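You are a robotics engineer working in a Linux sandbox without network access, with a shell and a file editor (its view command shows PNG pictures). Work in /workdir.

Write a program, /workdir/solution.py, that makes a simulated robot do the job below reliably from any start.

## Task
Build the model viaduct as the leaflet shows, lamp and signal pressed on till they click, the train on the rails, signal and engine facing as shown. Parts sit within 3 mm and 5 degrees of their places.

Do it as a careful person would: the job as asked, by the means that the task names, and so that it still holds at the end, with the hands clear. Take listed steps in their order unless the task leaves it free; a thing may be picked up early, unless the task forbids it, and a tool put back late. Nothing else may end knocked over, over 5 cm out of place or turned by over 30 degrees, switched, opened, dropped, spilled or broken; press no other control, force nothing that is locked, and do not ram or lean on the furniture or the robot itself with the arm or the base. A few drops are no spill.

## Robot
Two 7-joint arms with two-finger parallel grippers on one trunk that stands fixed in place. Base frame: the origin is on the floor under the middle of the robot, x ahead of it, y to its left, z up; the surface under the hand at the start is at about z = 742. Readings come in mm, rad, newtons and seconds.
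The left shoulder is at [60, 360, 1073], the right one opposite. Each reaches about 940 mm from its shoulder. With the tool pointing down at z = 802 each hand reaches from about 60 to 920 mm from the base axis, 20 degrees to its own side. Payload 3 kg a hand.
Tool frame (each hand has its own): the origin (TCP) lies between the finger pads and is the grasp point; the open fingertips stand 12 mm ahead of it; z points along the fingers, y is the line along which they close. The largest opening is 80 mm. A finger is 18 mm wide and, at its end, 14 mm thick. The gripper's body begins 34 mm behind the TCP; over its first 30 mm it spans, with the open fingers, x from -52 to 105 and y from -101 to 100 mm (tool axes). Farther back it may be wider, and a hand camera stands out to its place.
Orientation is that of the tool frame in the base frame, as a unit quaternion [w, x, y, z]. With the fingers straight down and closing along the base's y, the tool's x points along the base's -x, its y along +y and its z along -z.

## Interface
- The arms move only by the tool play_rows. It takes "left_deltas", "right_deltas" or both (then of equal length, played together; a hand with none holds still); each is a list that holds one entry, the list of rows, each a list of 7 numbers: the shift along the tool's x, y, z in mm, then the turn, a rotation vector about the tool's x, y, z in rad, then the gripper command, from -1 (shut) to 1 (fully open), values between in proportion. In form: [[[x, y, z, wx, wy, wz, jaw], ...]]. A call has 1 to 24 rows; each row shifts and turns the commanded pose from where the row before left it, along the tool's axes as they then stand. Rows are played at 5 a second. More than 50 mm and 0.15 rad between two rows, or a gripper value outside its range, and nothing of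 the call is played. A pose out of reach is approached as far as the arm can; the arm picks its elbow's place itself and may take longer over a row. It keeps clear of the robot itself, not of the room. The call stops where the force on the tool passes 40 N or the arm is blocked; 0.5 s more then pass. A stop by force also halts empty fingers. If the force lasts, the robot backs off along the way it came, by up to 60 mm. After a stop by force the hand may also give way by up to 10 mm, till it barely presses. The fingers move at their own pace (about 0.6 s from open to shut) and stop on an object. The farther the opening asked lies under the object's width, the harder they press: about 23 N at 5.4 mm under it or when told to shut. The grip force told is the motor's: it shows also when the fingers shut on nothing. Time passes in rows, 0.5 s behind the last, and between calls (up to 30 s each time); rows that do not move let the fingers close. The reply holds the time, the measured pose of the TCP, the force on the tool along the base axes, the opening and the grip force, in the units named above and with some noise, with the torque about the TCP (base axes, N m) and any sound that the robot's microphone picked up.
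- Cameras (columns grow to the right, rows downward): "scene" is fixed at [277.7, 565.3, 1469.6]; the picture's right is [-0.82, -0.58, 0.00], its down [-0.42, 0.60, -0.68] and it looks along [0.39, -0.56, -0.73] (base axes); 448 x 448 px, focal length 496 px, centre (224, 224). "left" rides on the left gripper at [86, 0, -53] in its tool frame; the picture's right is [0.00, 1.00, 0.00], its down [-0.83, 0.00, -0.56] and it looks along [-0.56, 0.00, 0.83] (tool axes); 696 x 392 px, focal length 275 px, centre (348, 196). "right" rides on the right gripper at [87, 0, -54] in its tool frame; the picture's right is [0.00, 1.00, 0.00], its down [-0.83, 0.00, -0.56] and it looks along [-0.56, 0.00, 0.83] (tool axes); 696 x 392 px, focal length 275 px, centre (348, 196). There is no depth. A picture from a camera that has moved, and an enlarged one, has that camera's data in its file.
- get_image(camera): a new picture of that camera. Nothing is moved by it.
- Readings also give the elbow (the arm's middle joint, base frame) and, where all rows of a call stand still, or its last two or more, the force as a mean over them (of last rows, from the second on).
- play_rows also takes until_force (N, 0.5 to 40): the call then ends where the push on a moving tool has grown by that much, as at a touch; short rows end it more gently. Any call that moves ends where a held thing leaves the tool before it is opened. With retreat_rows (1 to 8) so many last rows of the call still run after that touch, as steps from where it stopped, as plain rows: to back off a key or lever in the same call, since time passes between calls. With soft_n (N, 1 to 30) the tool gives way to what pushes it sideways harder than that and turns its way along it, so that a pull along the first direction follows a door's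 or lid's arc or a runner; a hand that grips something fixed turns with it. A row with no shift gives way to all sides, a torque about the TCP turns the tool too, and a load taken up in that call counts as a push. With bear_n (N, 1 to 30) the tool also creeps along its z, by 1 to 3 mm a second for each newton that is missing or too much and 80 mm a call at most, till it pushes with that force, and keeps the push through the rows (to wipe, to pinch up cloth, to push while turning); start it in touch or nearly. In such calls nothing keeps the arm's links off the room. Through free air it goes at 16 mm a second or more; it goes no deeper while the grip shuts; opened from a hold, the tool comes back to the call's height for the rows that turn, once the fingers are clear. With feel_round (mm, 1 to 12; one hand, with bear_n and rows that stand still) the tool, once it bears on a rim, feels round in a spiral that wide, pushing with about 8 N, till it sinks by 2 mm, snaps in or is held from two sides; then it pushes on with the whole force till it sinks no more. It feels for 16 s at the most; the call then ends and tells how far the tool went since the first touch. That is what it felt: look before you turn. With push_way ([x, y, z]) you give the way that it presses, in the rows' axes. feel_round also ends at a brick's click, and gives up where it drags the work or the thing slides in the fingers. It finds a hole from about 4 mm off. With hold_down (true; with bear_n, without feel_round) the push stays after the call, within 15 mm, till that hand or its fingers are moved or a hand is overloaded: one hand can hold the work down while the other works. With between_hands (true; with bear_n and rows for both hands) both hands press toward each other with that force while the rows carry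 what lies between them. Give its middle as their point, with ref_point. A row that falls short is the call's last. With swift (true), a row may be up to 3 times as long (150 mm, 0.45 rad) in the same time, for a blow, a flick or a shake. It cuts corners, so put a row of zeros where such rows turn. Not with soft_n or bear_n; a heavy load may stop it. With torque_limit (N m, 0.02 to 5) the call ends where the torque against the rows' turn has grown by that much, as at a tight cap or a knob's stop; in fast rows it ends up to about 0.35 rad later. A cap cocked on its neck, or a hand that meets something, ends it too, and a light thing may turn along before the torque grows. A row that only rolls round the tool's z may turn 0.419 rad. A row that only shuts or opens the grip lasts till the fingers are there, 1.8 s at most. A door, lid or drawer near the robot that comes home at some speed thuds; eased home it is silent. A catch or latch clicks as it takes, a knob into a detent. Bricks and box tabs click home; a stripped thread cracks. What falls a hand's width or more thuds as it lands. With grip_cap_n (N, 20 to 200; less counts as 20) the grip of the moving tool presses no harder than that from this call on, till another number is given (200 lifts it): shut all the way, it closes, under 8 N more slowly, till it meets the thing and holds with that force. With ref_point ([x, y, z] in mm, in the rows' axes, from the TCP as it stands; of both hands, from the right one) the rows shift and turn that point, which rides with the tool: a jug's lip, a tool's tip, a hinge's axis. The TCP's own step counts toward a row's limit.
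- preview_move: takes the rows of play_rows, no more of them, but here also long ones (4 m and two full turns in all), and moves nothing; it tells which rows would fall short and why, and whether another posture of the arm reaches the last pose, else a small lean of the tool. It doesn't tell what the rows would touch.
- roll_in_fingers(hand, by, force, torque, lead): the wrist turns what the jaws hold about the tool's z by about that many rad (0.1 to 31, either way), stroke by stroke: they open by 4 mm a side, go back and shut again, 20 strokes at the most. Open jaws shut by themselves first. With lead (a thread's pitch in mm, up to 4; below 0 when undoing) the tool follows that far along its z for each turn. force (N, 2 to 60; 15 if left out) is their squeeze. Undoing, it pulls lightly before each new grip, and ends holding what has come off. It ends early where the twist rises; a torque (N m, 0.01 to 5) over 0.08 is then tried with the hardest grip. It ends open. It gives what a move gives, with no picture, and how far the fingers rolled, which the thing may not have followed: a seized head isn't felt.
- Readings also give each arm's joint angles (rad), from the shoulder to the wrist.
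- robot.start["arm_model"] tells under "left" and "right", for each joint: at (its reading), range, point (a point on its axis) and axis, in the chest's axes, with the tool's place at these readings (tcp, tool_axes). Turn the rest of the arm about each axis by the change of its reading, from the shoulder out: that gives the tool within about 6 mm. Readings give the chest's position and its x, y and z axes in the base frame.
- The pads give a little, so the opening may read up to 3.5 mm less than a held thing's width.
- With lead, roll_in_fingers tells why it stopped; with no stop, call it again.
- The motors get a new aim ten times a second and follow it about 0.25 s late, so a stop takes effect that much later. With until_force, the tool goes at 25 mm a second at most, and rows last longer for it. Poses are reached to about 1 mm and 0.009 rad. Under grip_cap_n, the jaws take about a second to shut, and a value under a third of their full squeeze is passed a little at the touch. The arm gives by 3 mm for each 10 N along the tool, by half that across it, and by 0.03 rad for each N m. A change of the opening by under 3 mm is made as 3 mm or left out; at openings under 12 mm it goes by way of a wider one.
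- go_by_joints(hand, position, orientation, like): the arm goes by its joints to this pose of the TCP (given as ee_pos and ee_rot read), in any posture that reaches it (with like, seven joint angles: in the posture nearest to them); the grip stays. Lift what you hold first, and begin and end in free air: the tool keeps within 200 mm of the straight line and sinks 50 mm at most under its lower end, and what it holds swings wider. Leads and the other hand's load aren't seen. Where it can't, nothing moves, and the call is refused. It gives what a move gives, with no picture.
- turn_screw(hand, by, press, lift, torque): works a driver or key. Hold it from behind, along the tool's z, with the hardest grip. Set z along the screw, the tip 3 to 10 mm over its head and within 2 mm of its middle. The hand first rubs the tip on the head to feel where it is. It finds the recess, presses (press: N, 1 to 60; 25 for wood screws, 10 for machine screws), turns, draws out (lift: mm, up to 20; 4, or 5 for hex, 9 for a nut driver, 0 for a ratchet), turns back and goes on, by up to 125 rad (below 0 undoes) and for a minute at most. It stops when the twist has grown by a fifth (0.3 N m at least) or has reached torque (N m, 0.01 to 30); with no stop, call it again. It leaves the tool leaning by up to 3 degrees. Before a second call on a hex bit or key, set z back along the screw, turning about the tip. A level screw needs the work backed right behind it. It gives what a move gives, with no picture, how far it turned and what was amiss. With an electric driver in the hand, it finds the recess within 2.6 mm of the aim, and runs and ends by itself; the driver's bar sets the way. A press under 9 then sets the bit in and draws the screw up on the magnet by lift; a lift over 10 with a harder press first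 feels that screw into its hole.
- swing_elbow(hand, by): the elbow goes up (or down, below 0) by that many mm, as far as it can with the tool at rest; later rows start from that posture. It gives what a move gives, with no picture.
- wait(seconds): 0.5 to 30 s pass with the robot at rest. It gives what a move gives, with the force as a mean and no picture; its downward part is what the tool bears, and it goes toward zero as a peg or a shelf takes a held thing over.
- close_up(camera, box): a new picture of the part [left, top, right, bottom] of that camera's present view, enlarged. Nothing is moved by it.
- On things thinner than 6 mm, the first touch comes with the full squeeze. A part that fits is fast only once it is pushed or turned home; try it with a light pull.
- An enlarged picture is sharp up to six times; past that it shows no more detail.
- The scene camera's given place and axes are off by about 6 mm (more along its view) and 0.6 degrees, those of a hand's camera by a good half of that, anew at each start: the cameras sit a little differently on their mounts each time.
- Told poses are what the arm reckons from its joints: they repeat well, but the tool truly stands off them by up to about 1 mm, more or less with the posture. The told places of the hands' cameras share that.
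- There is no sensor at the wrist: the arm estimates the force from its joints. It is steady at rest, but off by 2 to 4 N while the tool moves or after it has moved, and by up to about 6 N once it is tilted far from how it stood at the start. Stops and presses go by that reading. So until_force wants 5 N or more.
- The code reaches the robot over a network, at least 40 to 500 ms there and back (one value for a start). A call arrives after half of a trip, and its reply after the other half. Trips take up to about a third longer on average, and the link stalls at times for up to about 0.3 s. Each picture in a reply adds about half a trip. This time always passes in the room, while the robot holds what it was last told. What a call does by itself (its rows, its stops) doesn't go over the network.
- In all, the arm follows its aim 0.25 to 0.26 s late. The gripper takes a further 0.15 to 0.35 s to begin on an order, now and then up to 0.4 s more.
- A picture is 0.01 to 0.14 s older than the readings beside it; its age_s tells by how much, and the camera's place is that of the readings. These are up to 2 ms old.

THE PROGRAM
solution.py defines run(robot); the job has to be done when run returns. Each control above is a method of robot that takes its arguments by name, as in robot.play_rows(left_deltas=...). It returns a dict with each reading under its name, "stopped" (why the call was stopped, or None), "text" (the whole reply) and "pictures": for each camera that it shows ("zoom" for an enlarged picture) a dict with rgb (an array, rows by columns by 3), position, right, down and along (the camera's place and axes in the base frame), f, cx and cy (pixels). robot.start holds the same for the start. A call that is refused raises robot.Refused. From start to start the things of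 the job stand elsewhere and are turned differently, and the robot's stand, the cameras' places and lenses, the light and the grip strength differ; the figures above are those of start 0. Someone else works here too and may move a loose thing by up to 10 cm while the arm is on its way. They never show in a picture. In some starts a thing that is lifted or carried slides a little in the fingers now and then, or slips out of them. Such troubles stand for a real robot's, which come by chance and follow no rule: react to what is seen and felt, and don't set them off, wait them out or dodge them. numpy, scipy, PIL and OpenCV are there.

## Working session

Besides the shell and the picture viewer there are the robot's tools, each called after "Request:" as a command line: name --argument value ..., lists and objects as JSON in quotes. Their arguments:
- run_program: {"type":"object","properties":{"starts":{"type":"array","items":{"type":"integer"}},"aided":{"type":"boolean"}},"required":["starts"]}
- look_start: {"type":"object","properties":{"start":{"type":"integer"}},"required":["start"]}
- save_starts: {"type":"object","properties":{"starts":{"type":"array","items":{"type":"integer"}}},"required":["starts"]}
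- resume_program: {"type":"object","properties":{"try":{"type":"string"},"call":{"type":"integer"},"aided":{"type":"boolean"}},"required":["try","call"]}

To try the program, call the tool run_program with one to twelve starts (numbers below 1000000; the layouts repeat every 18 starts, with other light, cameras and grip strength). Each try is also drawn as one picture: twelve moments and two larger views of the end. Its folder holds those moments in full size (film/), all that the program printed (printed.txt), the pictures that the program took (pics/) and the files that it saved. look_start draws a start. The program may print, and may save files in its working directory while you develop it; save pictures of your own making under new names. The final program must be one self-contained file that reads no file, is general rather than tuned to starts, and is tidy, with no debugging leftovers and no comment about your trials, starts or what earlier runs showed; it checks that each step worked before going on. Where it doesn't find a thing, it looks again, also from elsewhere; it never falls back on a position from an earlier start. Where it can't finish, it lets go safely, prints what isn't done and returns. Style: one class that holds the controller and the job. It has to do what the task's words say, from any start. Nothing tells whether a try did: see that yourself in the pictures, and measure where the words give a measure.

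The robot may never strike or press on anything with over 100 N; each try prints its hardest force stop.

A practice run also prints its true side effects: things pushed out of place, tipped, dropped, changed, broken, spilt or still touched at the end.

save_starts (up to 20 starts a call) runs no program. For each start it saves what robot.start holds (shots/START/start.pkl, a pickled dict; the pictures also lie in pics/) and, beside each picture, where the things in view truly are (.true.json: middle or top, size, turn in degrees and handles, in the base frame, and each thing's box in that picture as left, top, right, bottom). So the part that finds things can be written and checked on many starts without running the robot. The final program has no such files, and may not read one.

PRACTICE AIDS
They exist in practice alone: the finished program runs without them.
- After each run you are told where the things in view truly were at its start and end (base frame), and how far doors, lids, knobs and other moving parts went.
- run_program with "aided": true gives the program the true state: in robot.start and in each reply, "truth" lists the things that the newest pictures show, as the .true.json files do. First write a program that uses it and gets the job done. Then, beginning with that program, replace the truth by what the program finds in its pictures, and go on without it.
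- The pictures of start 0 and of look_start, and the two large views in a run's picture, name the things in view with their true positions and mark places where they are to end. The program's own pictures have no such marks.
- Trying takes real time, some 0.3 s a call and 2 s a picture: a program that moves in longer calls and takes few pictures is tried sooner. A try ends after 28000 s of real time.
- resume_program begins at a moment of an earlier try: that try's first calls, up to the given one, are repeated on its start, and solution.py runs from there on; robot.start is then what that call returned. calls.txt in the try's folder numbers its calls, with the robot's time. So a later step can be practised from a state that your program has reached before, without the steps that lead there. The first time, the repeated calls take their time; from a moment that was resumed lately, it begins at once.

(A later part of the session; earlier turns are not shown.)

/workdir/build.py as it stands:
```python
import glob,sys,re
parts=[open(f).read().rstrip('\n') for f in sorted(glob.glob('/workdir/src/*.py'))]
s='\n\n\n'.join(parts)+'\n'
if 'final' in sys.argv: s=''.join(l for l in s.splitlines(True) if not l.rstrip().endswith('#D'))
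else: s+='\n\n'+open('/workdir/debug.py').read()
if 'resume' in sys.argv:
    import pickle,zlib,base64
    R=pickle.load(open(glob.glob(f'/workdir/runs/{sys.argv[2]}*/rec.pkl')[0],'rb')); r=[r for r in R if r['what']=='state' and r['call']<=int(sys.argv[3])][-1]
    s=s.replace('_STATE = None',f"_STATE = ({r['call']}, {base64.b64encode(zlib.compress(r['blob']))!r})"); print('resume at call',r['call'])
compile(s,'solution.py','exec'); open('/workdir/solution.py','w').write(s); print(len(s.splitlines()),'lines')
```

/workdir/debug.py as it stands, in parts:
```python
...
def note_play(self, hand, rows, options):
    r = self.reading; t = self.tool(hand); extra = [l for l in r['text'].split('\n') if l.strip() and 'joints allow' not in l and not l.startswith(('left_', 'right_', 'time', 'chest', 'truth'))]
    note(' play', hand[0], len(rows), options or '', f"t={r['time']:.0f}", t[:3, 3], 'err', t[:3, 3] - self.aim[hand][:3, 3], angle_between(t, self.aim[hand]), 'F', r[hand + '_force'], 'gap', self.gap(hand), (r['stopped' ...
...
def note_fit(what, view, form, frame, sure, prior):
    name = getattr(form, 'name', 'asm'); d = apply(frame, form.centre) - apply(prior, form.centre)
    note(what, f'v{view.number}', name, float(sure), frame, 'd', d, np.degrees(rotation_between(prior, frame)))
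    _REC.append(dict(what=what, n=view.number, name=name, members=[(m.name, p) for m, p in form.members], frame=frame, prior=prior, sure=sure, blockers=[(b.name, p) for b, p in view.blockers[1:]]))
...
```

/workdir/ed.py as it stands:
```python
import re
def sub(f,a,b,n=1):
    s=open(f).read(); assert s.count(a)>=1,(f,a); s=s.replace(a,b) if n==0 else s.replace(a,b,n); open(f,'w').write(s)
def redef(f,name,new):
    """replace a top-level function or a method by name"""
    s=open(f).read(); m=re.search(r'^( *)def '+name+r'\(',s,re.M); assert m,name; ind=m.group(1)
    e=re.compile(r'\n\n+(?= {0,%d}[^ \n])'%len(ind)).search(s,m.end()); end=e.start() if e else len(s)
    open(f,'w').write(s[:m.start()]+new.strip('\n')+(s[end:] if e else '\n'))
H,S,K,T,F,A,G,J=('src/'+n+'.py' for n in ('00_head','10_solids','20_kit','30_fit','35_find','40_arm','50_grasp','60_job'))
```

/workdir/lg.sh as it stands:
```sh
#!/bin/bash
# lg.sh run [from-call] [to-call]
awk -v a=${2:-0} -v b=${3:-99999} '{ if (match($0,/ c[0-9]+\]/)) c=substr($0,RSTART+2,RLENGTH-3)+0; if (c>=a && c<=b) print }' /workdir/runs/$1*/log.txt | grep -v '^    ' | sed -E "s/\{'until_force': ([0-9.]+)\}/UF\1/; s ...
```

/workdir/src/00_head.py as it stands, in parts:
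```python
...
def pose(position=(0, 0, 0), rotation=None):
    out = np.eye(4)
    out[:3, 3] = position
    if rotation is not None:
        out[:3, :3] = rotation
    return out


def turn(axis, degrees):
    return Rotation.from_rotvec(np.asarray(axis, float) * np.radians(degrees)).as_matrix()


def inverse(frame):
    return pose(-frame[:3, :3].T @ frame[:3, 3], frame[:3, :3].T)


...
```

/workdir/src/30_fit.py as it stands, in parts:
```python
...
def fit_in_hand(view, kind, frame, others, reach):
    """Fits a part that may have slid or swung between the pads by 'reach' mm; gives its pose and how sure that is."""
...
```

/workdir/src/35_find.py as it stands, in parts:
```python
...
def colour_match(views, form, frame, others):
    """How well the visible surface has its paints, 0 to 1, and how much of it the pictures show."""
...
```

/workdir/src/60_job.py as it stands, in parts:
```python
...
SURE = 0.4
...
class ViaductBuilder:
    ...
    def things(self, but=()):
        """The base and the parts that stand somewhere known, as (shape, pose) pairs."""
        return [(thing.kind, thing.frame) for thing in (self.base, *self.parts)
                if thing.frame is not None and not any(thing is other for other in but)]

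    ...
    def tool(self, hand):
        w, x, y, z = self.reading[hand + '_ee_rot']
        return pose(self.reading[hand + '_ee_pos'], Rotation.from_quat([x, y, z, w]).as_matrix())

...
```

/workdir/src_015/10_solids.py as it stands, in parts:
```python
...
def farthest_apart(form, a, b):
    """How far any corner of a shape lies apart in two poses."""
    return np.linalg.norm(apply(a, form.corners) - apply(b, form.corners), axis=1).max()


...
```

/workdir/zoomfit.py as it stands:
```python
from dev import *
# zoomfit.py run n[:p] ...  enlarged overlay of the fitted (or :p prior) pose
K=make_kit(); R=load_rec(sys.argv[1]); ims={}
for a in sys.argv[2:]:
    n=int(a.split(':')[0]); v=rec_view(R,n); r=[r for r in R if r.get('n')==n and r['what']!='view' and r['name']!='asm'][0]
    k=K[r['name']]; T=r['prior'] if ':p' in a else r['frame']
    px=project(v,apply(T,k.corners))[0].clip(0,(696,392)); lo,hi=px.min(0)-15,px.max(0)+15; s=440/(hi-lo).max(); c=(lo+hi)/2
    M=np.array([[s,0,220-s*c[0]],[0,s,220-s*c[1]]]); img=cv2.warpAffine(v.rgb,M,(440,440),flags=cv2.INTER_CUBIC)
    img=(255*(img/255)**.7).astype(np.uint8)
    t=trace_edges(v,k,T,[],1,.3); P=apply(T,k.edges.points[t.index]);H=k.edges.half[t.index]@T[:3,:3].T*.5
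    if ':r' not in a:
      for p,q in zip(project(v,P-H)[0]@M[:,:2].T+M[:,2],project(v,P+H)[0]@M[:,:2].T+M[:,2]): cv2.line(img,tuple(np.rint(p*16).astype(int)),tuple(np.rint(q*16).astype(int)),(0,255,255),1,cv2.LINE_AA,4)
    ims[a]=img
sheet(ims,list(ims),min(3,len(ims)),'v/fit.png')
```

View /workdir/v/fit.png

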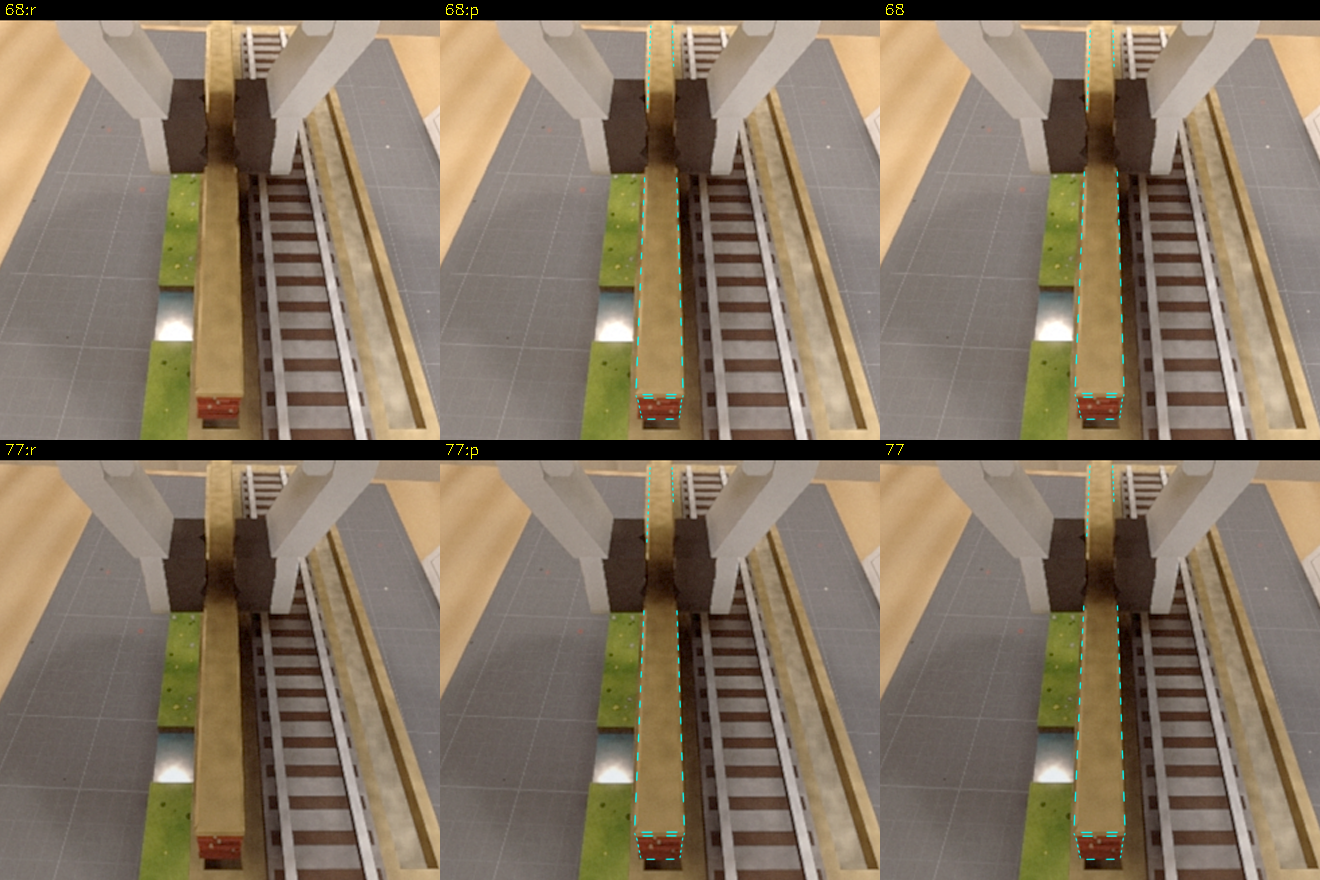

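```bash
cd /workdir && cat > /tmp/e3.py <<'EOF'
import sys; sys.path.insert(0,'/workdir')
from ed import *
redef(J,'measure_load','''
    def measure_load(self, hand, view):
        """Updates how the held part sits in the fingers, unless the picture hardly shows it."""
        load = self.load[hand]
        kind, thought = load.part.kind, view.tool @ load.offset
        if colour_match([view], kind, thought, self.things())[1] < 0.1:
            return

        def worth(fit):
            frame, sureness = fit
            climb = (frame @ inverse(load.offset))[2, 3] - view.tool[2, 3]
            return sureness - min(0.28, 0.03 * farthest_apart(kind, frame, thought)) - 0.12 * max(0, climb - 1)

        fits = [fit_in_hand(view, kind, thought, self.things(), reach) for reach in (0, 2.5, 7)]
        if max(map(worth, fits)) < SURE - 0.05:
            guesses = (view.tool @ pose(slide * Z, turn(Y, swing)) @ load.offset for slide in (0, 9) for swing in range(-75, 76, 15))
            fits += [fit_in_hand(view, kind, guess, self.things(), 7) for guess in guesses]
        frame, sureness = max(fits, key=worth)
        note_fit('load', view, kind, frame, sureness, thought) #D
        if sureness < 0.4 * SURE:
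            raise RuntimeError(f'the {kind.name} has shifted in the fingers')
        load.offset = inverse(view.tool) @ frame
''')
EOF
python /tmp/e3.py; python build.py resume 015_start4 386; ls runs/015_start4 | head; sed -n 1,3p runs/015_start4/calls.txt
```

```text
resume at call 386
1999 lines
calls.txt
film
film.png
log.txt
pics
printed.txt
rec.pkl
solution.py
1 3.4 s play_rows
2 5.9 s play_rows
3 6.2 s get_image
```

Request:
resume_program --try "015_start4" --call 386

```text
start 4: the program ran to its end; ended at 1928 s after 376 calls; force stops 3, the hardest at 88 N; side effects: none; picture: runs/016_start4/film.png
truly, at the start (base frame, mm): scenic river base middle [640.0, 75.0, 750.0], turned 93.0 degrees; tall brick abutment middle [773.0, 371.0, 789.0], turned -140.0 degrees; brick pier middle [743.0, 238.0, 771.0], turned 174.0 degrees; long brick parapet middle [530.0, -180.0, 751.0], turned -98.0 degrees; tall brick abutment middle [608.0, 457.0, 789.0], turned 85.0 degrees; brick pier middle [688.0, 369.0, 771.0], turned -44.0 degrees; long brick parapet middle [648.0, -170.0, 751.0], turned -86.0 degrees; brick arch middle [508.0, 410.0, 762.0], turned -87.0 degrees; brick arch middle [509.0, 302.0, 762.0], turned 106.0 degrees; brick arch middle [601.0, 365.0, 762.0], turned -79.0 degrees; viaduct deck middle [521.0, 83.0, 753.0], turned -91.0 degrees; railway track middle [471.0, -167.0, 748.0], turned -89.0 degrees; model steam engine middle [590.0, -294.0, 762.0], turned -4.0 degrees; model coal wagon middle [689.0, -261.0, 756.0], turned 83.0 degrees; model lineside hut middle [686.0, 287.0, 757.0], turned 19.0 degrees; model lamp post middle [773.0, 46.0, 750.0], turned 180.0 degrees
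truly, at the end (base frame, mm): scenic river base middle [640.0, 75.0, 750.0], turned 93.0 degrees; tall brick abutment middle [646.0, -31.0, 799.0], turned -87.0 degrees; brick pier middle [639.0, 109.0, 781.0], turned 93.0 degrees; long brick parapet middle [663.0, 75.0, 860.0], turned -87.0 degrees; tall brick abutment middle [636.0, 180.0, 799.0], turned 93.0 degrees; brick pier middle [642.0, 40.0, 781.0], turned -87.0 degrees; long brick parapet middle [620.0, 73.0, 860.0], turned -87.0 degrees; brick arch middle [644.0, 4.0, 826.0], turned 93.0 degrees; brick arch middle [641.0, 74.0, 826.0], turned 93.0 degrees; viaduct deck middle [641.0, 74.0, 852.0], turned 93.0 degrees; railway track middle [642.0, 74.0, 858.0], turned -87.0 degrees; model steam engine middle [640.0, 109.0, 881.0], turned 93.0 degrees; model coal wagon middle [644.0, 40.0, 875.0], turned 93.0 degrees; model lineside hut middle [688.0, 7.0, 767.0], turned -87.0 degrees; model lamp post middle [227.0, -92.0, 746.0], turned 62.0 degrees; model railway signal middle [615.0, 172.0, 882.0], turned 93.0 degrees
Gave up: the lamp is nowhere to be seen. Not built in: lamp, signal, wagon.
```

```bash
cd /workdir && W=175 ./lg.sh 016_start4 386 470 | grep -vE ' play [lr] [0-9]+ t=.*gap [0-9.]+ $' | head -120
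```

```text
[c386] state 107
[c386] PLAN signal right cost 26.56 w 4.60 lean 30 66 from <688.7,-137.3,751.2 yaw18.3 tilt95.8> to <432.8,0.0,740.0 yaw0.0 tilt0.0>
[c387] play r 17 t=927 [414.4 -52.8 820.5] err [-286.8 122.3 12.3] 114.15 F [-2.6, -1.2, -0.4] gap 17.00 right hand out of reach, approached as far as the arm can: row 6 (row 
[c388] play r 24 t=932 [ 417.5 -53.8 1031.2] err [ 2.2 -0.1 1.2] 0.95 F [-3.1, -0.6, -0.1] gap 17.00 stops so far: 3, the hardest at 88 N
[c389] straighten right None
[c390] play r 21 t=944 [ 700.7 -174.8 809. ] err [-0.5 0.3 0.8] 0.28 F [-2.6, 0.0, 0.8] gap 17.00 stops so far: 3, the hardest at 88 N
[c391] loose v0 signal 0.96 <690.0,-138.7,751.3 yaw18.8 tilt96.0> d [ 1.5 -1.3 0. ] [0.1 0.6 0.5]
[c392] play r 4 UF10 t=946 [ 702.2 -176.3 793.4] err [-1. -0.1 0.2] 0.35 F [-1.9, 0.4, 0.3] gap 17.00 stops so far: 3, the hardest at 88 N
[c393] play r 10 UF7 t=948 [ 702.4 -176.5 758.7] err [-0.5 -0.2 0.5] 0.35 F [-2.7, 0.1, 0.5] gap 17.00 stops so far: 3, the hardest at 88 N
[c394] play r 1 t=950 [ 702.4 -176.5 758.8] err [-0.5 -0.2 0.6] 0.35 F [-3.0, 0.3, 0.7] gap 2.80 stops so far: 3, the hardest at 88 N
[c395] play r 5 t=952 [ 702.2 -176.7 783.6] err [-0.5 -0.3 0.2] 0.35 F [-2.1, -0.2, 0.6] gap 2.80 stops so far: 3, the hardest at 88 N
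[c396] play r 24 t=958 [431.7 11.4 817.5] err [-1.1 -0.2 1.7] 0.39 F [-0.2, -0.2, 0.6] gap 2.80 stops so far: 3, the hardest at 88 N
[c397] play r 1 t=959 [432.6 10.4 804.7] err [-0.2 -1.2 0.9] 0.35 F [0.0, -1.2, 1.1] gap 2.80 stops so far: 3, the hardest at 88 N
[c398] load v1 signal 0.87 <430.8,-1.4,762.7 yaw0.8 tilt2.1> d [-0. -1.1 -2.5] [1.2 1.5 0.5]
[c399] play r 4 UF10 t=961 [432.8 12.5 790.4] err [ 0.2 -0.5 0.3] 0.36 F [-0.7, -1.4, 0.0] gap 2.80 stops so far: 3, the hardest at 88 N
[c400] play r 13 UF5 t=964 [433. 12.9 780.1] err [ 0.4 -0.1 0. ] 0.39 F [-0.1, -2.5, 0.9] gap 2.80 STOP11: 3, the hardest at 88 N
[c401] play r 1 t=965 [433. 13. 780.1] err [0.4 0. 0. ] 0.36 F [-0.3, -2.3, 0.6] gap 40.70 stops so far: 3, the hardest at 88 N
[c402] play r 7 t=967 [431.3 12.2 825.4] err [-0.3 -0.8 0.3] 0.39 F [0.4, -1.6, -0.6] gap 40.70 stops so far: 3, the hardest at 88 N
[c402] state 121
[c402] PLAN signal left cost 2.27 w 4.60 lean 15 15 from <433.0,-0.1,740.0 yaw0.3 tilt0.3> to slot
[c403] play r 20 t=972 [ 382.6 -480.5 1060.3] err [ 2.6 -0.5 0.3] 0.41 F [-0.1, -3.1, 1.3] gap 40.70 stops so far: 3, the hardest at 88 N
[c404] play r 1 t=974 [ 382.7 -480.1 1060.4] err [1. 0.1 0.3] 0.41 F [-0.9, -2.9, 1.4] gap 40.70 stops so far: 3, the hardest at 88 N
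[c405] straighten right None
[c406] play l 24 t=981 [428.9 26.3 890.7] err [-0.3 -0.8 0.6] 0.27 F [-2.9, 2.8, -1.5] gap 17.00 stops so far: 3, the hardest at 88 N
[c407] play l 6 t=984 [431.6 -0.3 821. ] err [-0.6 -0.3 0.3] 0.41 F [-2.3, 2.0, -0.4] gap 17.00 stops so far: 3, the hardest at 88 N
[c408] loose v2 signal 0.91 <432.8,-1.4,740.3 yaw0.1 tilt0.3> d [-0.5 -1.3 0.3] [ 0. -0.6 -0.2]
[c409] play l 4 UF10 t=986 [431.3 -1.4 806. ] err [-0.4 -0.1 -0. ] 0.34 F [-3.0, 1.9, 0.3] gap 17.00 stops so far: 3, the hardest at 88 N
[c410] play l 9 UF7 t=988 [431.6 -1.9 771.7] err [-0.1 -0.5 0.7] 0.34 F [-2.3, 1.9, 1.0] gap 17.00 stops so far: 3, the hardest at 88 N
[c411] play l 1 t=990 [431.5 -1.8 771.7] err [-0.2 -0.4 0.7] 0.34 F [-2.0, 1.5, 1.0] gap 4.00 stops so far: 3, the hardest at 88 N
[c412] play l 5 t=991 [431.7 -1.4 796.3] err [ 0.1 0.1 -0. ] 0.34 F [-2.7, 1.0, -1.5] gap 4.00 stops so far: 3, the hardest at 88 N
[c413] play l 14 t=995 [559.6 171.9 918.4] err [ 0.5 0.1 -0. ] 0.12 F [-2.9, 0.1, -0.7] gap 4.00 stops so far: 3, the hardest at 88 N
[c414] load v3 signal 0.82 <559.0,173.8,887.2 yaw92.6 tilt0.3> d [-0.3 1.3 0.8] [-0.1 0. 0. ]
[c414] site v3 asm 0.83 <639.6,73.1,742.9 yaw92.7 tilt0.6> d [-0.2 -0.3 0.3] [-0.4 0.2 -0.1]
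[c415] play l 6 t=998 [614.4 173.6 911.4] err [-0.1 0. -0.5] 0.20 F [-1.8, 2.6, 0.0] gap 4.00 stops so far: 3, the hardest at 88 N
[c416] play l 5 UF10 t=1000 [614.1 173.2 900.1] err [-0.1 -0.2 -0.1] 0.21 F [-2.2, 1.4, 1.5] gap 4.00 stops so far: 3, the hardest at 88 N
[c417] load v4 signal 0.85 <613.4,175.2,869.1 yaw93.2 tilt0.3> d [0. 0. 0.] [0. 0. 0.1]
[c417] site v4 asm 0.81 <639.7,73.0,742.9 yaw92.7 tilt0.6> d [-0.1 -0.2 0.4] [-0.4 0.3 -0. ]
[c417] miss [1. 0.7 0.1]
[c418] play l 1 UF10 t=1002 [614.9 174.1 897.8] err [-0.1 0. -1. ] 0.26 F [-3.2, 1.1, 0.2] gap 4.00 stops so far: 3, the hardest at 88 N
[c419] play l 15 UF6 t=1005 [614.9 173.8 888.9] err [-0.1 -0.3 0. ] 0.26 F [-2.4, 1.5, 2.3] gap 4.00 STOP14: 3, the hardest at 88 N
[c419] press 7 1.65
[c420] play l 10 UF25 t=1008 [615.5 173.4 887.7] err [ 0.5 -0.7 7.4] 0.10 F [-5.3, 3.5, 16.9] gap 4.00 heard: snap | stops so far: 3, the hardest at 88 N
[c421] play l 4 t=1010 [615.1 173.6 887.8] err [ 0.1 -0.5 0.6] 0.16 F [-0.9, 0.7, 3.1] gap 4.00 stops so far: 3, the hardest at 88 N
[c421] pressed True 0.55
[c422] play l 1 t=1011 [615. 173.7 886.5] err [-0. -0.2 -0.9] 0.16 F [-1.7, 1.6, 0.1] gap 17.00 stops so far: 3, the hardest at 88 N
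[c423] play l 7 t=1013 [615.3 173.9 931.8] err [-0.1 0.1 -0.3] 0.16 F [-2.2, 3.3, -0.1] gap 17.00 stops so far: 3, the hardest at 88 N
[c424] site v5 asm 0.77 <639.7,73.7,742.5 yaw92.8 tilt0.7> d [-0. 0. 0.2] [-0. 0.3 0.2]
[c424] built v5 signal 0.88 <614.4,175.3,857.4 yaw92.4 tilt0.0> d [-0.5 0.4 0.2] [-0.2 -0.7 -0.4]
[c424] state 181
[c424] PLAN wagon right cost 0.06 w 23.60 lean 2 0 from <687.8,-262.0,743.5 yaw82.8 tilt1.6> to slot
[c425] play r 1 t=1016 [ 380.1 -479.7 1059.9] err [ 0.2 -0.1 0.1] 0.11 F [0.5, -1.5, 0.0] gap 32.80 stops so far: 3, the hardest at 88 N
[c426] play l 15 t=1020 [ 380.5 480.2 1060. ] err [0.5 0.2 0. ] 0.36 F [-2.9, 0.3, -0.4] gap 17.00 stops so far: 3, the hardest at 88 N
[c427] play r 17 t=1024 [ 690.4 -262.6 818.5] err [ 0.7 -0.6 0. ] 0.23 F [1.4, -1.3, 2.4] gap 32.80 stops so far: 3, the hardest at 88 N
[c428] loose v6 wagon 0.69 <689.0,-261.6,744.2 yaw83.6 tilt0.8> d [1.1 0.2 0.7] [ 0.9 -0.9 0.8]
[c429] play r 4 UF10 t=1026 [ 689.7 -262. 804.3] err [-0. -0.2 0.1] 0.32 F [-1.3, -0.6, 0.9] gap 32.80 stops so far: 3, the hardest at 88 N
[c430] play r 9 UF7 t=1029 [ 689.4 -261.7 769.7] err [0.1 0.1 0.5] 0.21 F [-0.2, -0.6, 0.7] gap 32.80 stops so far: 3, the hardest at 88 N
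[c431] play r 1 t=1030 [ 689.4 -261.9 769.8] err [ 0.1 -0.1 0.6] 0.21 F [-0.2, -0.8, 0.7] gap 23.20 stops so far: 3, the hardest at 88 N
[c432] play r 5 t=1032 [ 689.8 -262. 795. ] err [ 0.5 -0.2 0.6] 0.21 F [0.3, -0.2, 0.7] gap 23.20 stops so far: 3, the hardest at 88 N
[c433] play r 16 t=1037 [588.9 35. 916.2] err [ 0.9 0.6 -0.9] 0.41 F [-0.6, -0.3, -0.5] gap 23.20 stops so far: 3, the hardest at 88 N
[c434] load v7 wagon 0.49 <588.7,33.6,891.5 yaw92.7 tilt1.3> d [ 0.8 -1.2 1. ] [-1.3 0.6 -0.2]
[c434] site v7 asm 0.79 <641.4,73.6,742.5 yaw92.7 tilt0.1> d [ 0.2 -0. -0. ] [-0.1 -0.3 -0. ]
[c435] play r 6 t=1040 [642.8 38.4 909.8] err [ 0.5 -0.2 -0.3] 0.09 F [-0.7, -0.3, -0.3] gap 23.20 stops so far: 3, the hardest at 88 N
[c436] play r 5 UF10 t=1042 [642.7 38.1 897.3] err [ 0.2 -0.4 -0.8] 0.31 F [0.6, 0.0, 0.6] gap 23.20 stops so far: 3, the hardest at 88 N
[c437] load v8 wagon 0.47 <642.6,37.1,873.3 yaw92.4 tilt0.4> d [ 0. -0.2 0.2] [-0.1 0.2 -0.2]
[c437] site v8 asm 0.75 <641.3,73.5,742.5 yaw92.7 tilt0.1> d [ 0.2 -0.1 -0. ] [-0. -0.3 -0. ]
[c437] miss [0.6 0.6 0.3]
[c438] play r 1 UF10 t=1044 [643.4 38.9 896.8] err [ 0.5 -0.2 -0. ] 0.34 F [0.8, 0.2, 0.8] gap 23.20 stops so far: 3, the hardest at 88 N
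[c439] play r 11 UF7 t=1047 [643.9 39.3 889.3] err [1. 0.2 0. ] 0.42 F [0.4, -0.8, 1.5] gap 23.20 STOP11: 3, the hardest at 88 N
[c440] play r 1 t=1048 [643.9 39.3 889.3] err [1. 0.2 0. ] 0.42 F [0.3, -0.8, 0.8] gap 33.20 stops so far: 3, the hardest at 88 N
[c441] play r 7 t=1050 [642.7 39.4 934.1] err [-0.2 0.2 -0.2] 0.34 F [1.4, -0.1, 1.0] gap 33.20 stops so far: 3, the hardest at 88 N
[c442] site v9 asm 0.76 <640.3,73.9,742.9 yaw92.7 tilt0.6> d [ 0. -0. 0.4] [-0. 0. -0.]
[c442] built v9 wagon 0.77 <643.8,38.1,865.0 yaw92.8 tilt1.3> d [ 0.6 -0.2 2. ] [-1.1 -0.8 0.1]
[c442] state 181
[c442] PLAN engine right cost 0.40 w 24.20 lean 1 1 from <589.6,-295.3,742.2 yaw-4.6 tilt0.8> to slot
[c443] play r 21 t=1056 [ 585.6 -294.1 816.7] err [-1. -0.1 -0.5] 0.13 F [-0.3, -0.9, 0.9] gap 33.20 stops so far: 3, the hardest at 88 N
[c444] loose v10 engine 0.70 <589.3,-295.1,742.6 yaw-3.6 tilt0.5> d [-0.1 -0. 0.4] [0.6 0.7 1. ]
[c445] play r 4 UF10 t=1058 [ 586. -294. 802.5] err [-0.5 0.7 -0.1] 0.20 F [0.3, -1.6, 0.8] gap 33.20 stops so far: 3, the hardest at 88 N
[c446] play r 10 UF7 t=1061 [ 585.5 -295.1 766.8] err [-0.9 -0.2 -0.8] 0.31 F [-0.4, 0.0, 0.2] gap 33.20 stops so far: 3, the hardest at 88 N
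[c447] play r 1 t=1063 [ 585.6 -295. 767.1] err [-0.8 -0.1 -0.5] 0.31 F [-0.7, 0.0, 0.6] gap 23.80 stops so far: 3, the hardest at 88 N
[c448] play r 5 t=1064 [ 585.8 -294.4 792.5] err [-0.3 0.5 0.1] 0.31 F [0.3, -0.2, -0.9] gap 23.80 stops so far: 3, the hardest at 88 N
[c449] play r 22 t=1070 [585.5 104.7 917.1] err [0.4 0.7 0.8] 0.48 F [-0.6, -0.6, 0.7] gap 23.80 stops so far: 3, the hardest at 88 N
[c450] load v11 engine 0.39 <584.5,110.7,891.4 yaw92.9 tilt0.7> d [ 0.5 2.4 -0.9] [ 0.7 -0.1 0.2]
[c450] site v11 asm 0.71 <640.7,73.6,743.1 yaw92.9 tilt0.4> d [ 0.1 -0.5 0.1] [-0.1 -0. 0. ]
[c451] play r 6 t=1074 [639.4 104. 912.5] err [-0.1 -0.1 1.1] 0.26 F [0.9, -1.1, -0.5] gap 23.80 stops so far: 3, the hardest at 88 N
[c452] play r 5 UF10 t=1076 [639.1 104. 899.3] err [-0.3 -0.5 -0.1] 0.09 F [1.2, -1.4, 1.5] gap 23.80 stops so far: 3, the hardest at 88 N
[c453] load v12 engine 0.41 <638.7,110.2,874.1 yaw93.1 tilt0.2> d [ 0.1 -0.1 0. ] [ 0. -0.2 0. ]
[c453] site v12 asm 0.68 <640.9,74.1,742.7 yaw92.9 tilt0.4> d [ 0.1 -0.2 0. ] [-0.1 -0.1 0. ]
[c453] miss [1.2 0.2 0.5]
[c454] play r 1 UF10 t=1078 [639.9 105. 897.3] err [-0.6 0.4 -0.1] 0.33 F [2.0, -0.5, 0.9] gap 23.80 stops so far: 3, the hardest at 88 N
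[c455] play r 11 UF7 t=1081 [640.5 104.1 886.4] err [ 0. -0.5 1. ] 0.37 F [1.0, -1.3, 1.7] gap 23.80 stops so far: 3, the hardest at 88 N
[c456] play r 1 t=1082 [640.4 103.9 885.2] err [-0.1 -0.7 -0.2] 0.37 F [0.5, -1.2, 0.3] gap 32.80 stops so far: 3, the hardest at 88 N
[c457] play r 7 t=1084 [640.9 104.4 930.7] err [-0.1 0. 0.4] 0.37 F [-0.5, -0.9, 1.2] gap 32.80 stops so far: 3, the hardest at 88 N
[c458] site v13 asm 0.74 <641.1,72.9,743.2 yaw92.8 tilt0.3> d [ 0.1 -0.5 0.3] [ 0. -0.1 -0. ]
[c458] built v13 engine 0.70 <640.0,107.4,862.5 yaw92.6 tilt0.6> d [ 0.1 -1.6 -0.7] [-0.5 -0.1 -0.3]
[c458] state 181
[c459] play r 20 t=1090 [628.4 15.5 984.8] err [-0.6 0. -0.3] 0.53 F [-1.8, 0.3, 1.7] gap 32.80 stops so far: 3, the hardest at 88 N
[c461] play r 12 t=1094 [627.8 -7.1 985.8] err [-0.7 0.2 0.7] 0.32 F [0.0, -1.4, 0.6] gap 32.80 stops so far: 3, the hardest at 88 N
[c462] site v15 asm 0.63 <639.7,73.8,742.6 yaw92.8 tilt0.7> d [ 0. -0. 0.1] [0.1 0. 0. ]
[c462] review parapet True 0.51 <618.4,72.8,852.5 yaw92.9 tilt0.6> 1.31
[c462] review lamp True 0.04 <629.0,-27.4,856.6 yaw88.7 tilt0.9> 6.03
[c462] review signal True 0.69 <614.3,174.7,857.1 yaw92.6 tilt0.5> 0.73
[c462] review wagon True 0.39 <644.0,39.7,862.2 yaw92.3 tilt0.4> 2.85
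[c462] review engine True 0.37 <639.1,107.3,862.3 yaw92.4 tilt0.7> 2.16
[c463] play r 14 t=1099 [ 378.6 -479.5 1059.1] err [-1.4 0.5 -0.9] 0.47 F [-0.2, -0.4, -0.1] gap 32.80 stops so far: 3, the hardest at 88 N
[c464] play l 12 t=1103 [620.8 154. 984.8] err [-0.5 -1.2 0.4] 0.18 F [-1.9, 1.5, -0.6] gap 17.00 stops so far: 3, the hardest at 88 N
[c466] play l 12 t=1106 [621.2 132.6 985.3] err [0.3 0.4 0.9] 0.44 F [-3.2, 1.6, 1.1] gap 17.00 stops so far: 3, the hardest at 88 N
[c467] site v16 asm 0.77 <640.1,74.1,742.7 yaw92.8 tilt0.5> d [ 0.1 -0. -0. ] [ 0. -0.1 0.1]
[c467] review parapet True 0.54 <618.6,73.3,852.6 yaw92.9 tilt0.7> 1.26
[c467] review signal True 0.74 <614.3,175.3,857.3 yaw92.4 tilt0.2> 0.60
[c467] review wagon False 0.52 <643.5,40.1,862.9 yaw92.6 tilt0.3> 1.13
[c467] review engine True 0.51 <639.2,108.9,862.2 yaw92.7 tilt0.8> 1.24
[c467] state 269
[c468] play l 12 t=1112 [ 380.3 480.1 1059.7] err [ 0.3 0.1 -0.3] 0.32 F [-3.4, 1.2, -1.5] gap 17.00 stops so far: 3, the hardest at 88 N
[c469] play r 14 t=1115 [ 570.1 -3.9 1005.7] err [0.6 0.5 0.3] 0.20 F [-1.8, -0.4, -0.2] gap 32.80 stops so far: 3, the hardest at 88 N
```

View /workdir/runs/016_start4/film.png

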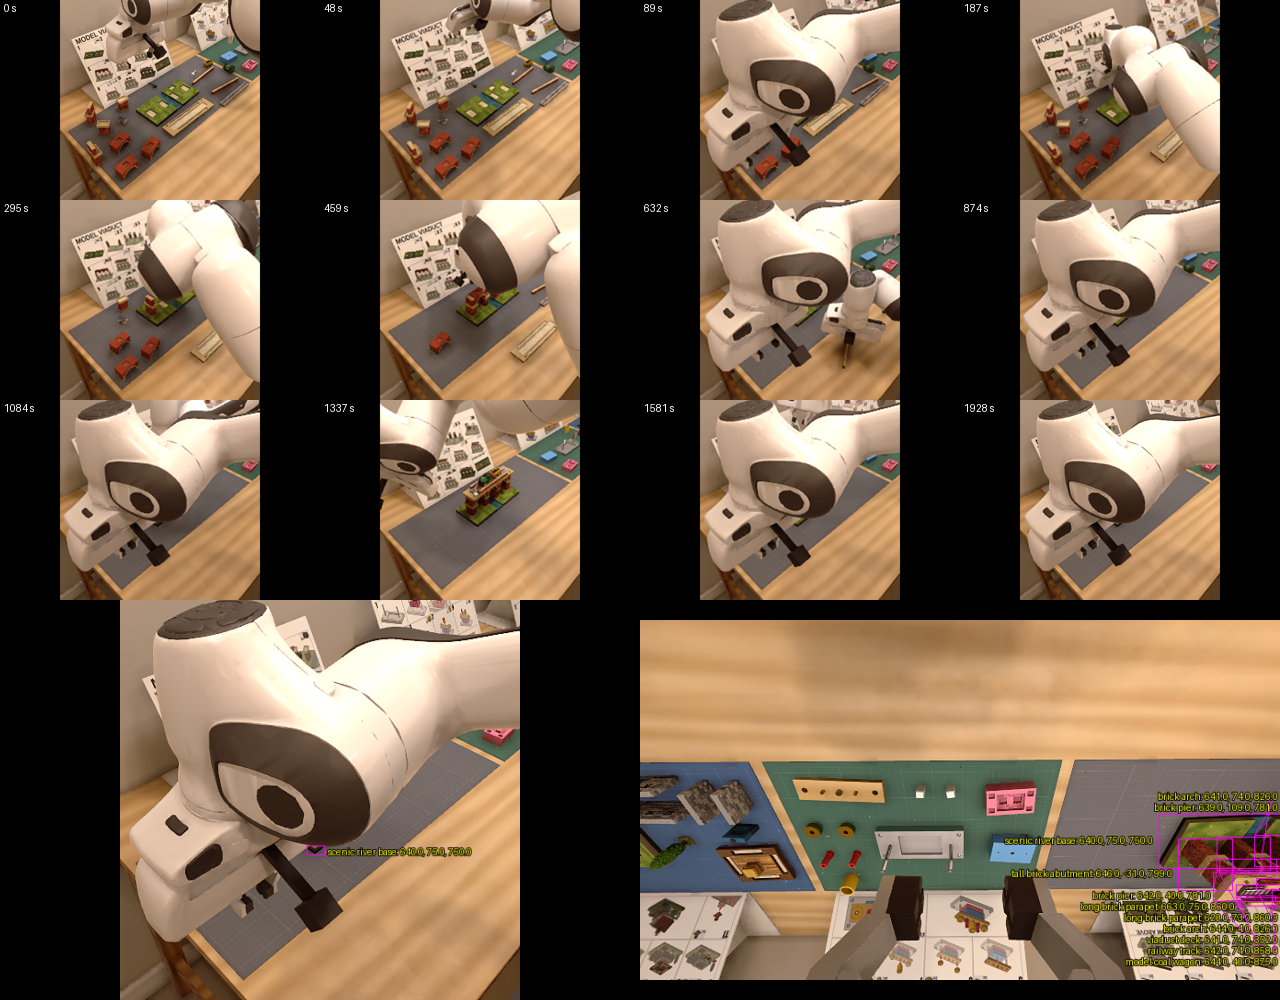

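```bash
cd /workdir && sed -i "s/l.startswith(('left_', 'right_', 'time', 'chest', 'truth'))/l.startswith(('left_', 'right_', 'time', 'chest', 'truth')) and 'stops so far' not in l/" debug.py && python zoomfit.py 016_start4 6 8 9 10 12 13 && cp v/fit.png v/fit1.png && python zoomfit.py 016_start4 6:r 8:r 9:r 10:r 12:r 13:r
```

```text
(no output)
```

View /workdir/v/fit1.png

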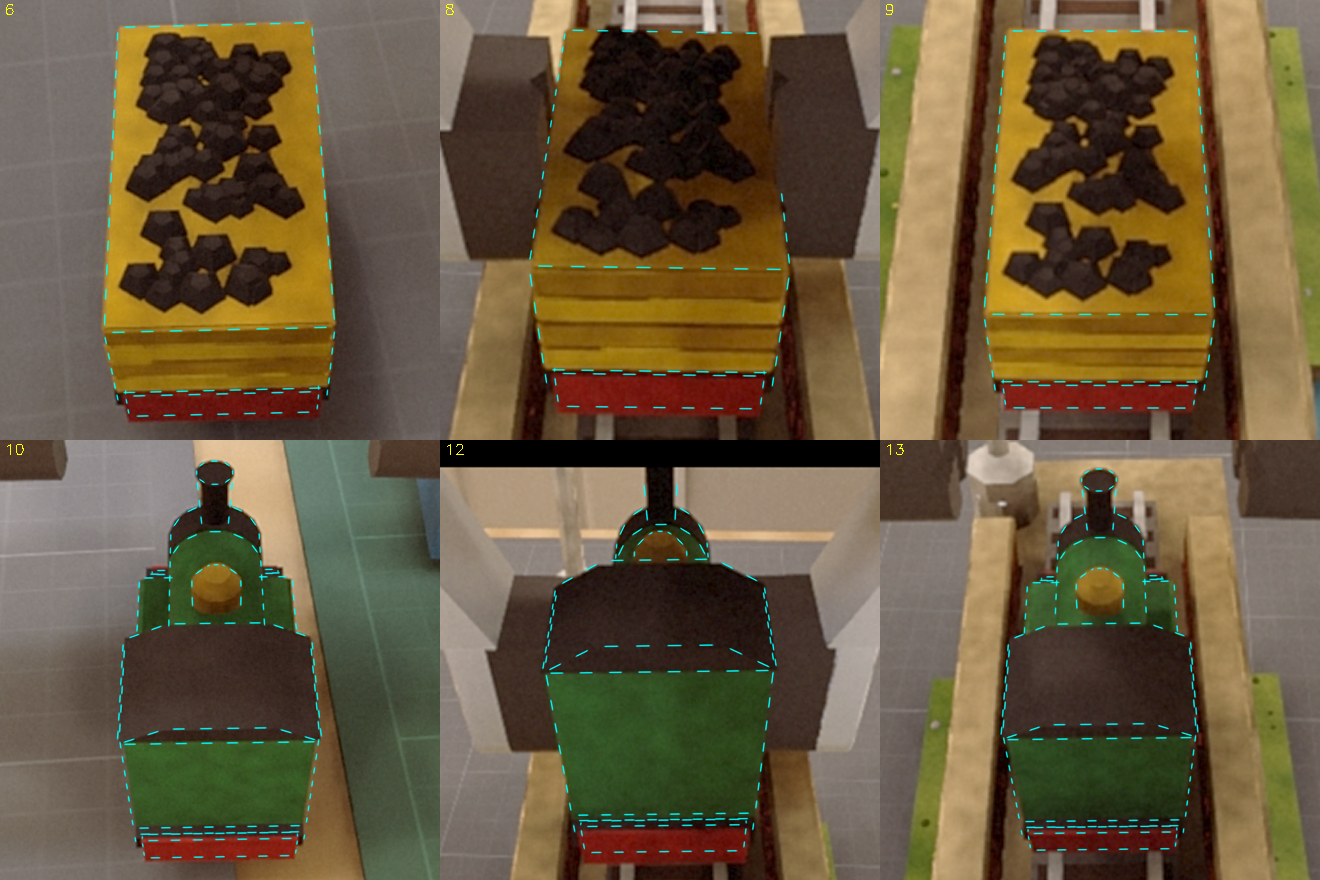

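```bash
cd /workdir && cat dims.py | head -40; python - <<'EOF'
import pickle
P=pickle.load(open('runs/005_start0/pics.pkl','rb')); print(list(P)[:80]); 
c=pickle.load(open('cal.pkl','rb')); print(type(c),len(c),list(c[0])[:4])
EOF
```

```text
import pickle,sys,json
for f in ('00_head','10_solids','30_fit'): exec(open(f'/workdir/src/{f}.py').read())
from PIL import Image
def mkview(p,fix=np.eye(4)):
    R=np.array([p['right'],p['down'],p['along']]).T; U,_,V=np.linalg.svd(R)
    return SimpleNamespace(camera=pose(p['position'],U@V)@fix,f=p['f'],centre=np.array([p['cx'],p['cy']])-.5,rgb=p['rgb'],
        image=np.log(p['rgb'].astype(np.float32)+25),blockers=[])
def overlay(v,form,T,others=(),img=None,col=(0,255,255)):
    img=v.rgb.copy() if img is None else img
    t=trace_edges(v,form,T,list(others),1,0.3)
    if t is None: return img
    P=apply(T,form.edges.points[t.index]);H=form.edges.half[t.index]@T[:3,:3].T*0.6
    for a,b in zip(project(v,P-H)[0],project(v,P+H)[0]):
        cv2.line(img,tuple(np.rint(a*16).astype(int)),tuple(np.rint(b*16).astype(int)),col,1,cv2.LINE_AA,4)
    return img
def camfit(v,form,T):
    Rc=v.camera[:3,:3]
    for reach in (7,3):
        moves=np.array([np.r_[Rc[:,0]*reach,0,0,0],np.r_[Rc[:,1]*reach,0,0,0],np.r_[Rc[:,2]*reach*.7,0,0,0]])
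        T=slide_to_edges([v],form,T,[],moves,reach)
    return snap_to_edges([v],form,T,[],stiffness_of([5,5,5],[1,1,1]))
def fitdims(build,par,free,views,T0,spreads=(1,.7,.5,.3,.2,.15),verbose=True,rot=0.5,Ts=None):
    par=dict(par); form=shape(build(**par),3)
    Ts=Ts or [camfit(v,form,T0)[0] for v in views]
    for sp in spreads:
        form=shape(build(**par),3)
        def pts(s): return np.array([s[n].points[i]*(1-t)+s[n].points[j]*t for n,i,j,t in form.edges.source])
        dP=[(pts(build(**{**par,k:par[k]+.01}))-form.edges.points)/.01 for k in free]
        n=len(free); N=n+6*len(views); x=np.zeros(N)
        trs=[trace_edges(v,form,T,[],3*sp,.6*sp) for v,T in zip(views,Ts)]
        for it in range(6):
            A=np.diag(np.r_[np.ones(n)*.3,np.tile(np.r_[[.02]*3,[np.radians(rot)**-2]*3],len(views))]); b=np.zeros(N)
            for k,(t,T) in enumerate(zip(trs,Ts)):
                J=np.zeros((len(t.index),N)); J[:,n+6*k:n+6*k+6]=t.jacobian
                for i,d in enumerate(dP): J[:,i]=((d[t.index]@T[:3,:3].T)*t.jacobian[:,:3]).sum(1)
                nz=max(sp,t.step); w,tr=nearest_steps(t,J@x,nz); W=J.T*tr*t.weight/nz**2; A+=W@J; b+=W@w
            x=np.linalg.solve(A,b)
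        for i,k in enumerate(free): par[k]+=x[i]
        Ts=[twisted(T,x[n+6*k:n+6*k+6],apply(T,form.centre)) for k,T in enumerate(Ts)]
    sd=np.sqrt(np.diag(np.linalg.inv(A)))
['top', 't0', 't1', 't2', 't3', 'base_top_full', 'base_top', 'base_obl_full', 'base_obl', 'deck_top_full', 'deck_top', 'deck_obl_full', 'deck_obl', 'deck_end_full', 'deck_end', 'abut_a_full', 'abut_a', 'abut_b_full', 'abut_b', 'abut_t_full', 'abut_t', 'pier_a_full', 'pier_a', 'pier_b_full', 'pier_b', 'pier_t_full', 'pier_t', 'arch_a_full', 'arch_a', 'arch_t_full', 'arch_t', 'hut_a_full', 'hut_a', 'hut_b_full', 'hut_b', 'hut_t_full', 'hut_t', 'eng_a_full', 'eng_a', 'eng_t_full', 'eng_t', 'eng_b_full', 'eng_b', 'wag_a_full', 'wag_a', 'wag_b_full', 'wag_b', 'lamp_t_full', 'lamp_t', 'lamp_a_full', 'lamp_a', 'lamp_b_full', 'lamp_b', 'sig_t_full', 'sig_t', 'sig_a_full', 'sig_a', 'sig_b_full', 'sig_b', 'par_a_full', 'par_a', 'trk_t_full', 'trk_t', 'trk_a_full', 'trk_a']
<class 'tuple'> 2 [(0, 'left'), (0, 'right'), (1, 'left'), (1, 'right')]
```

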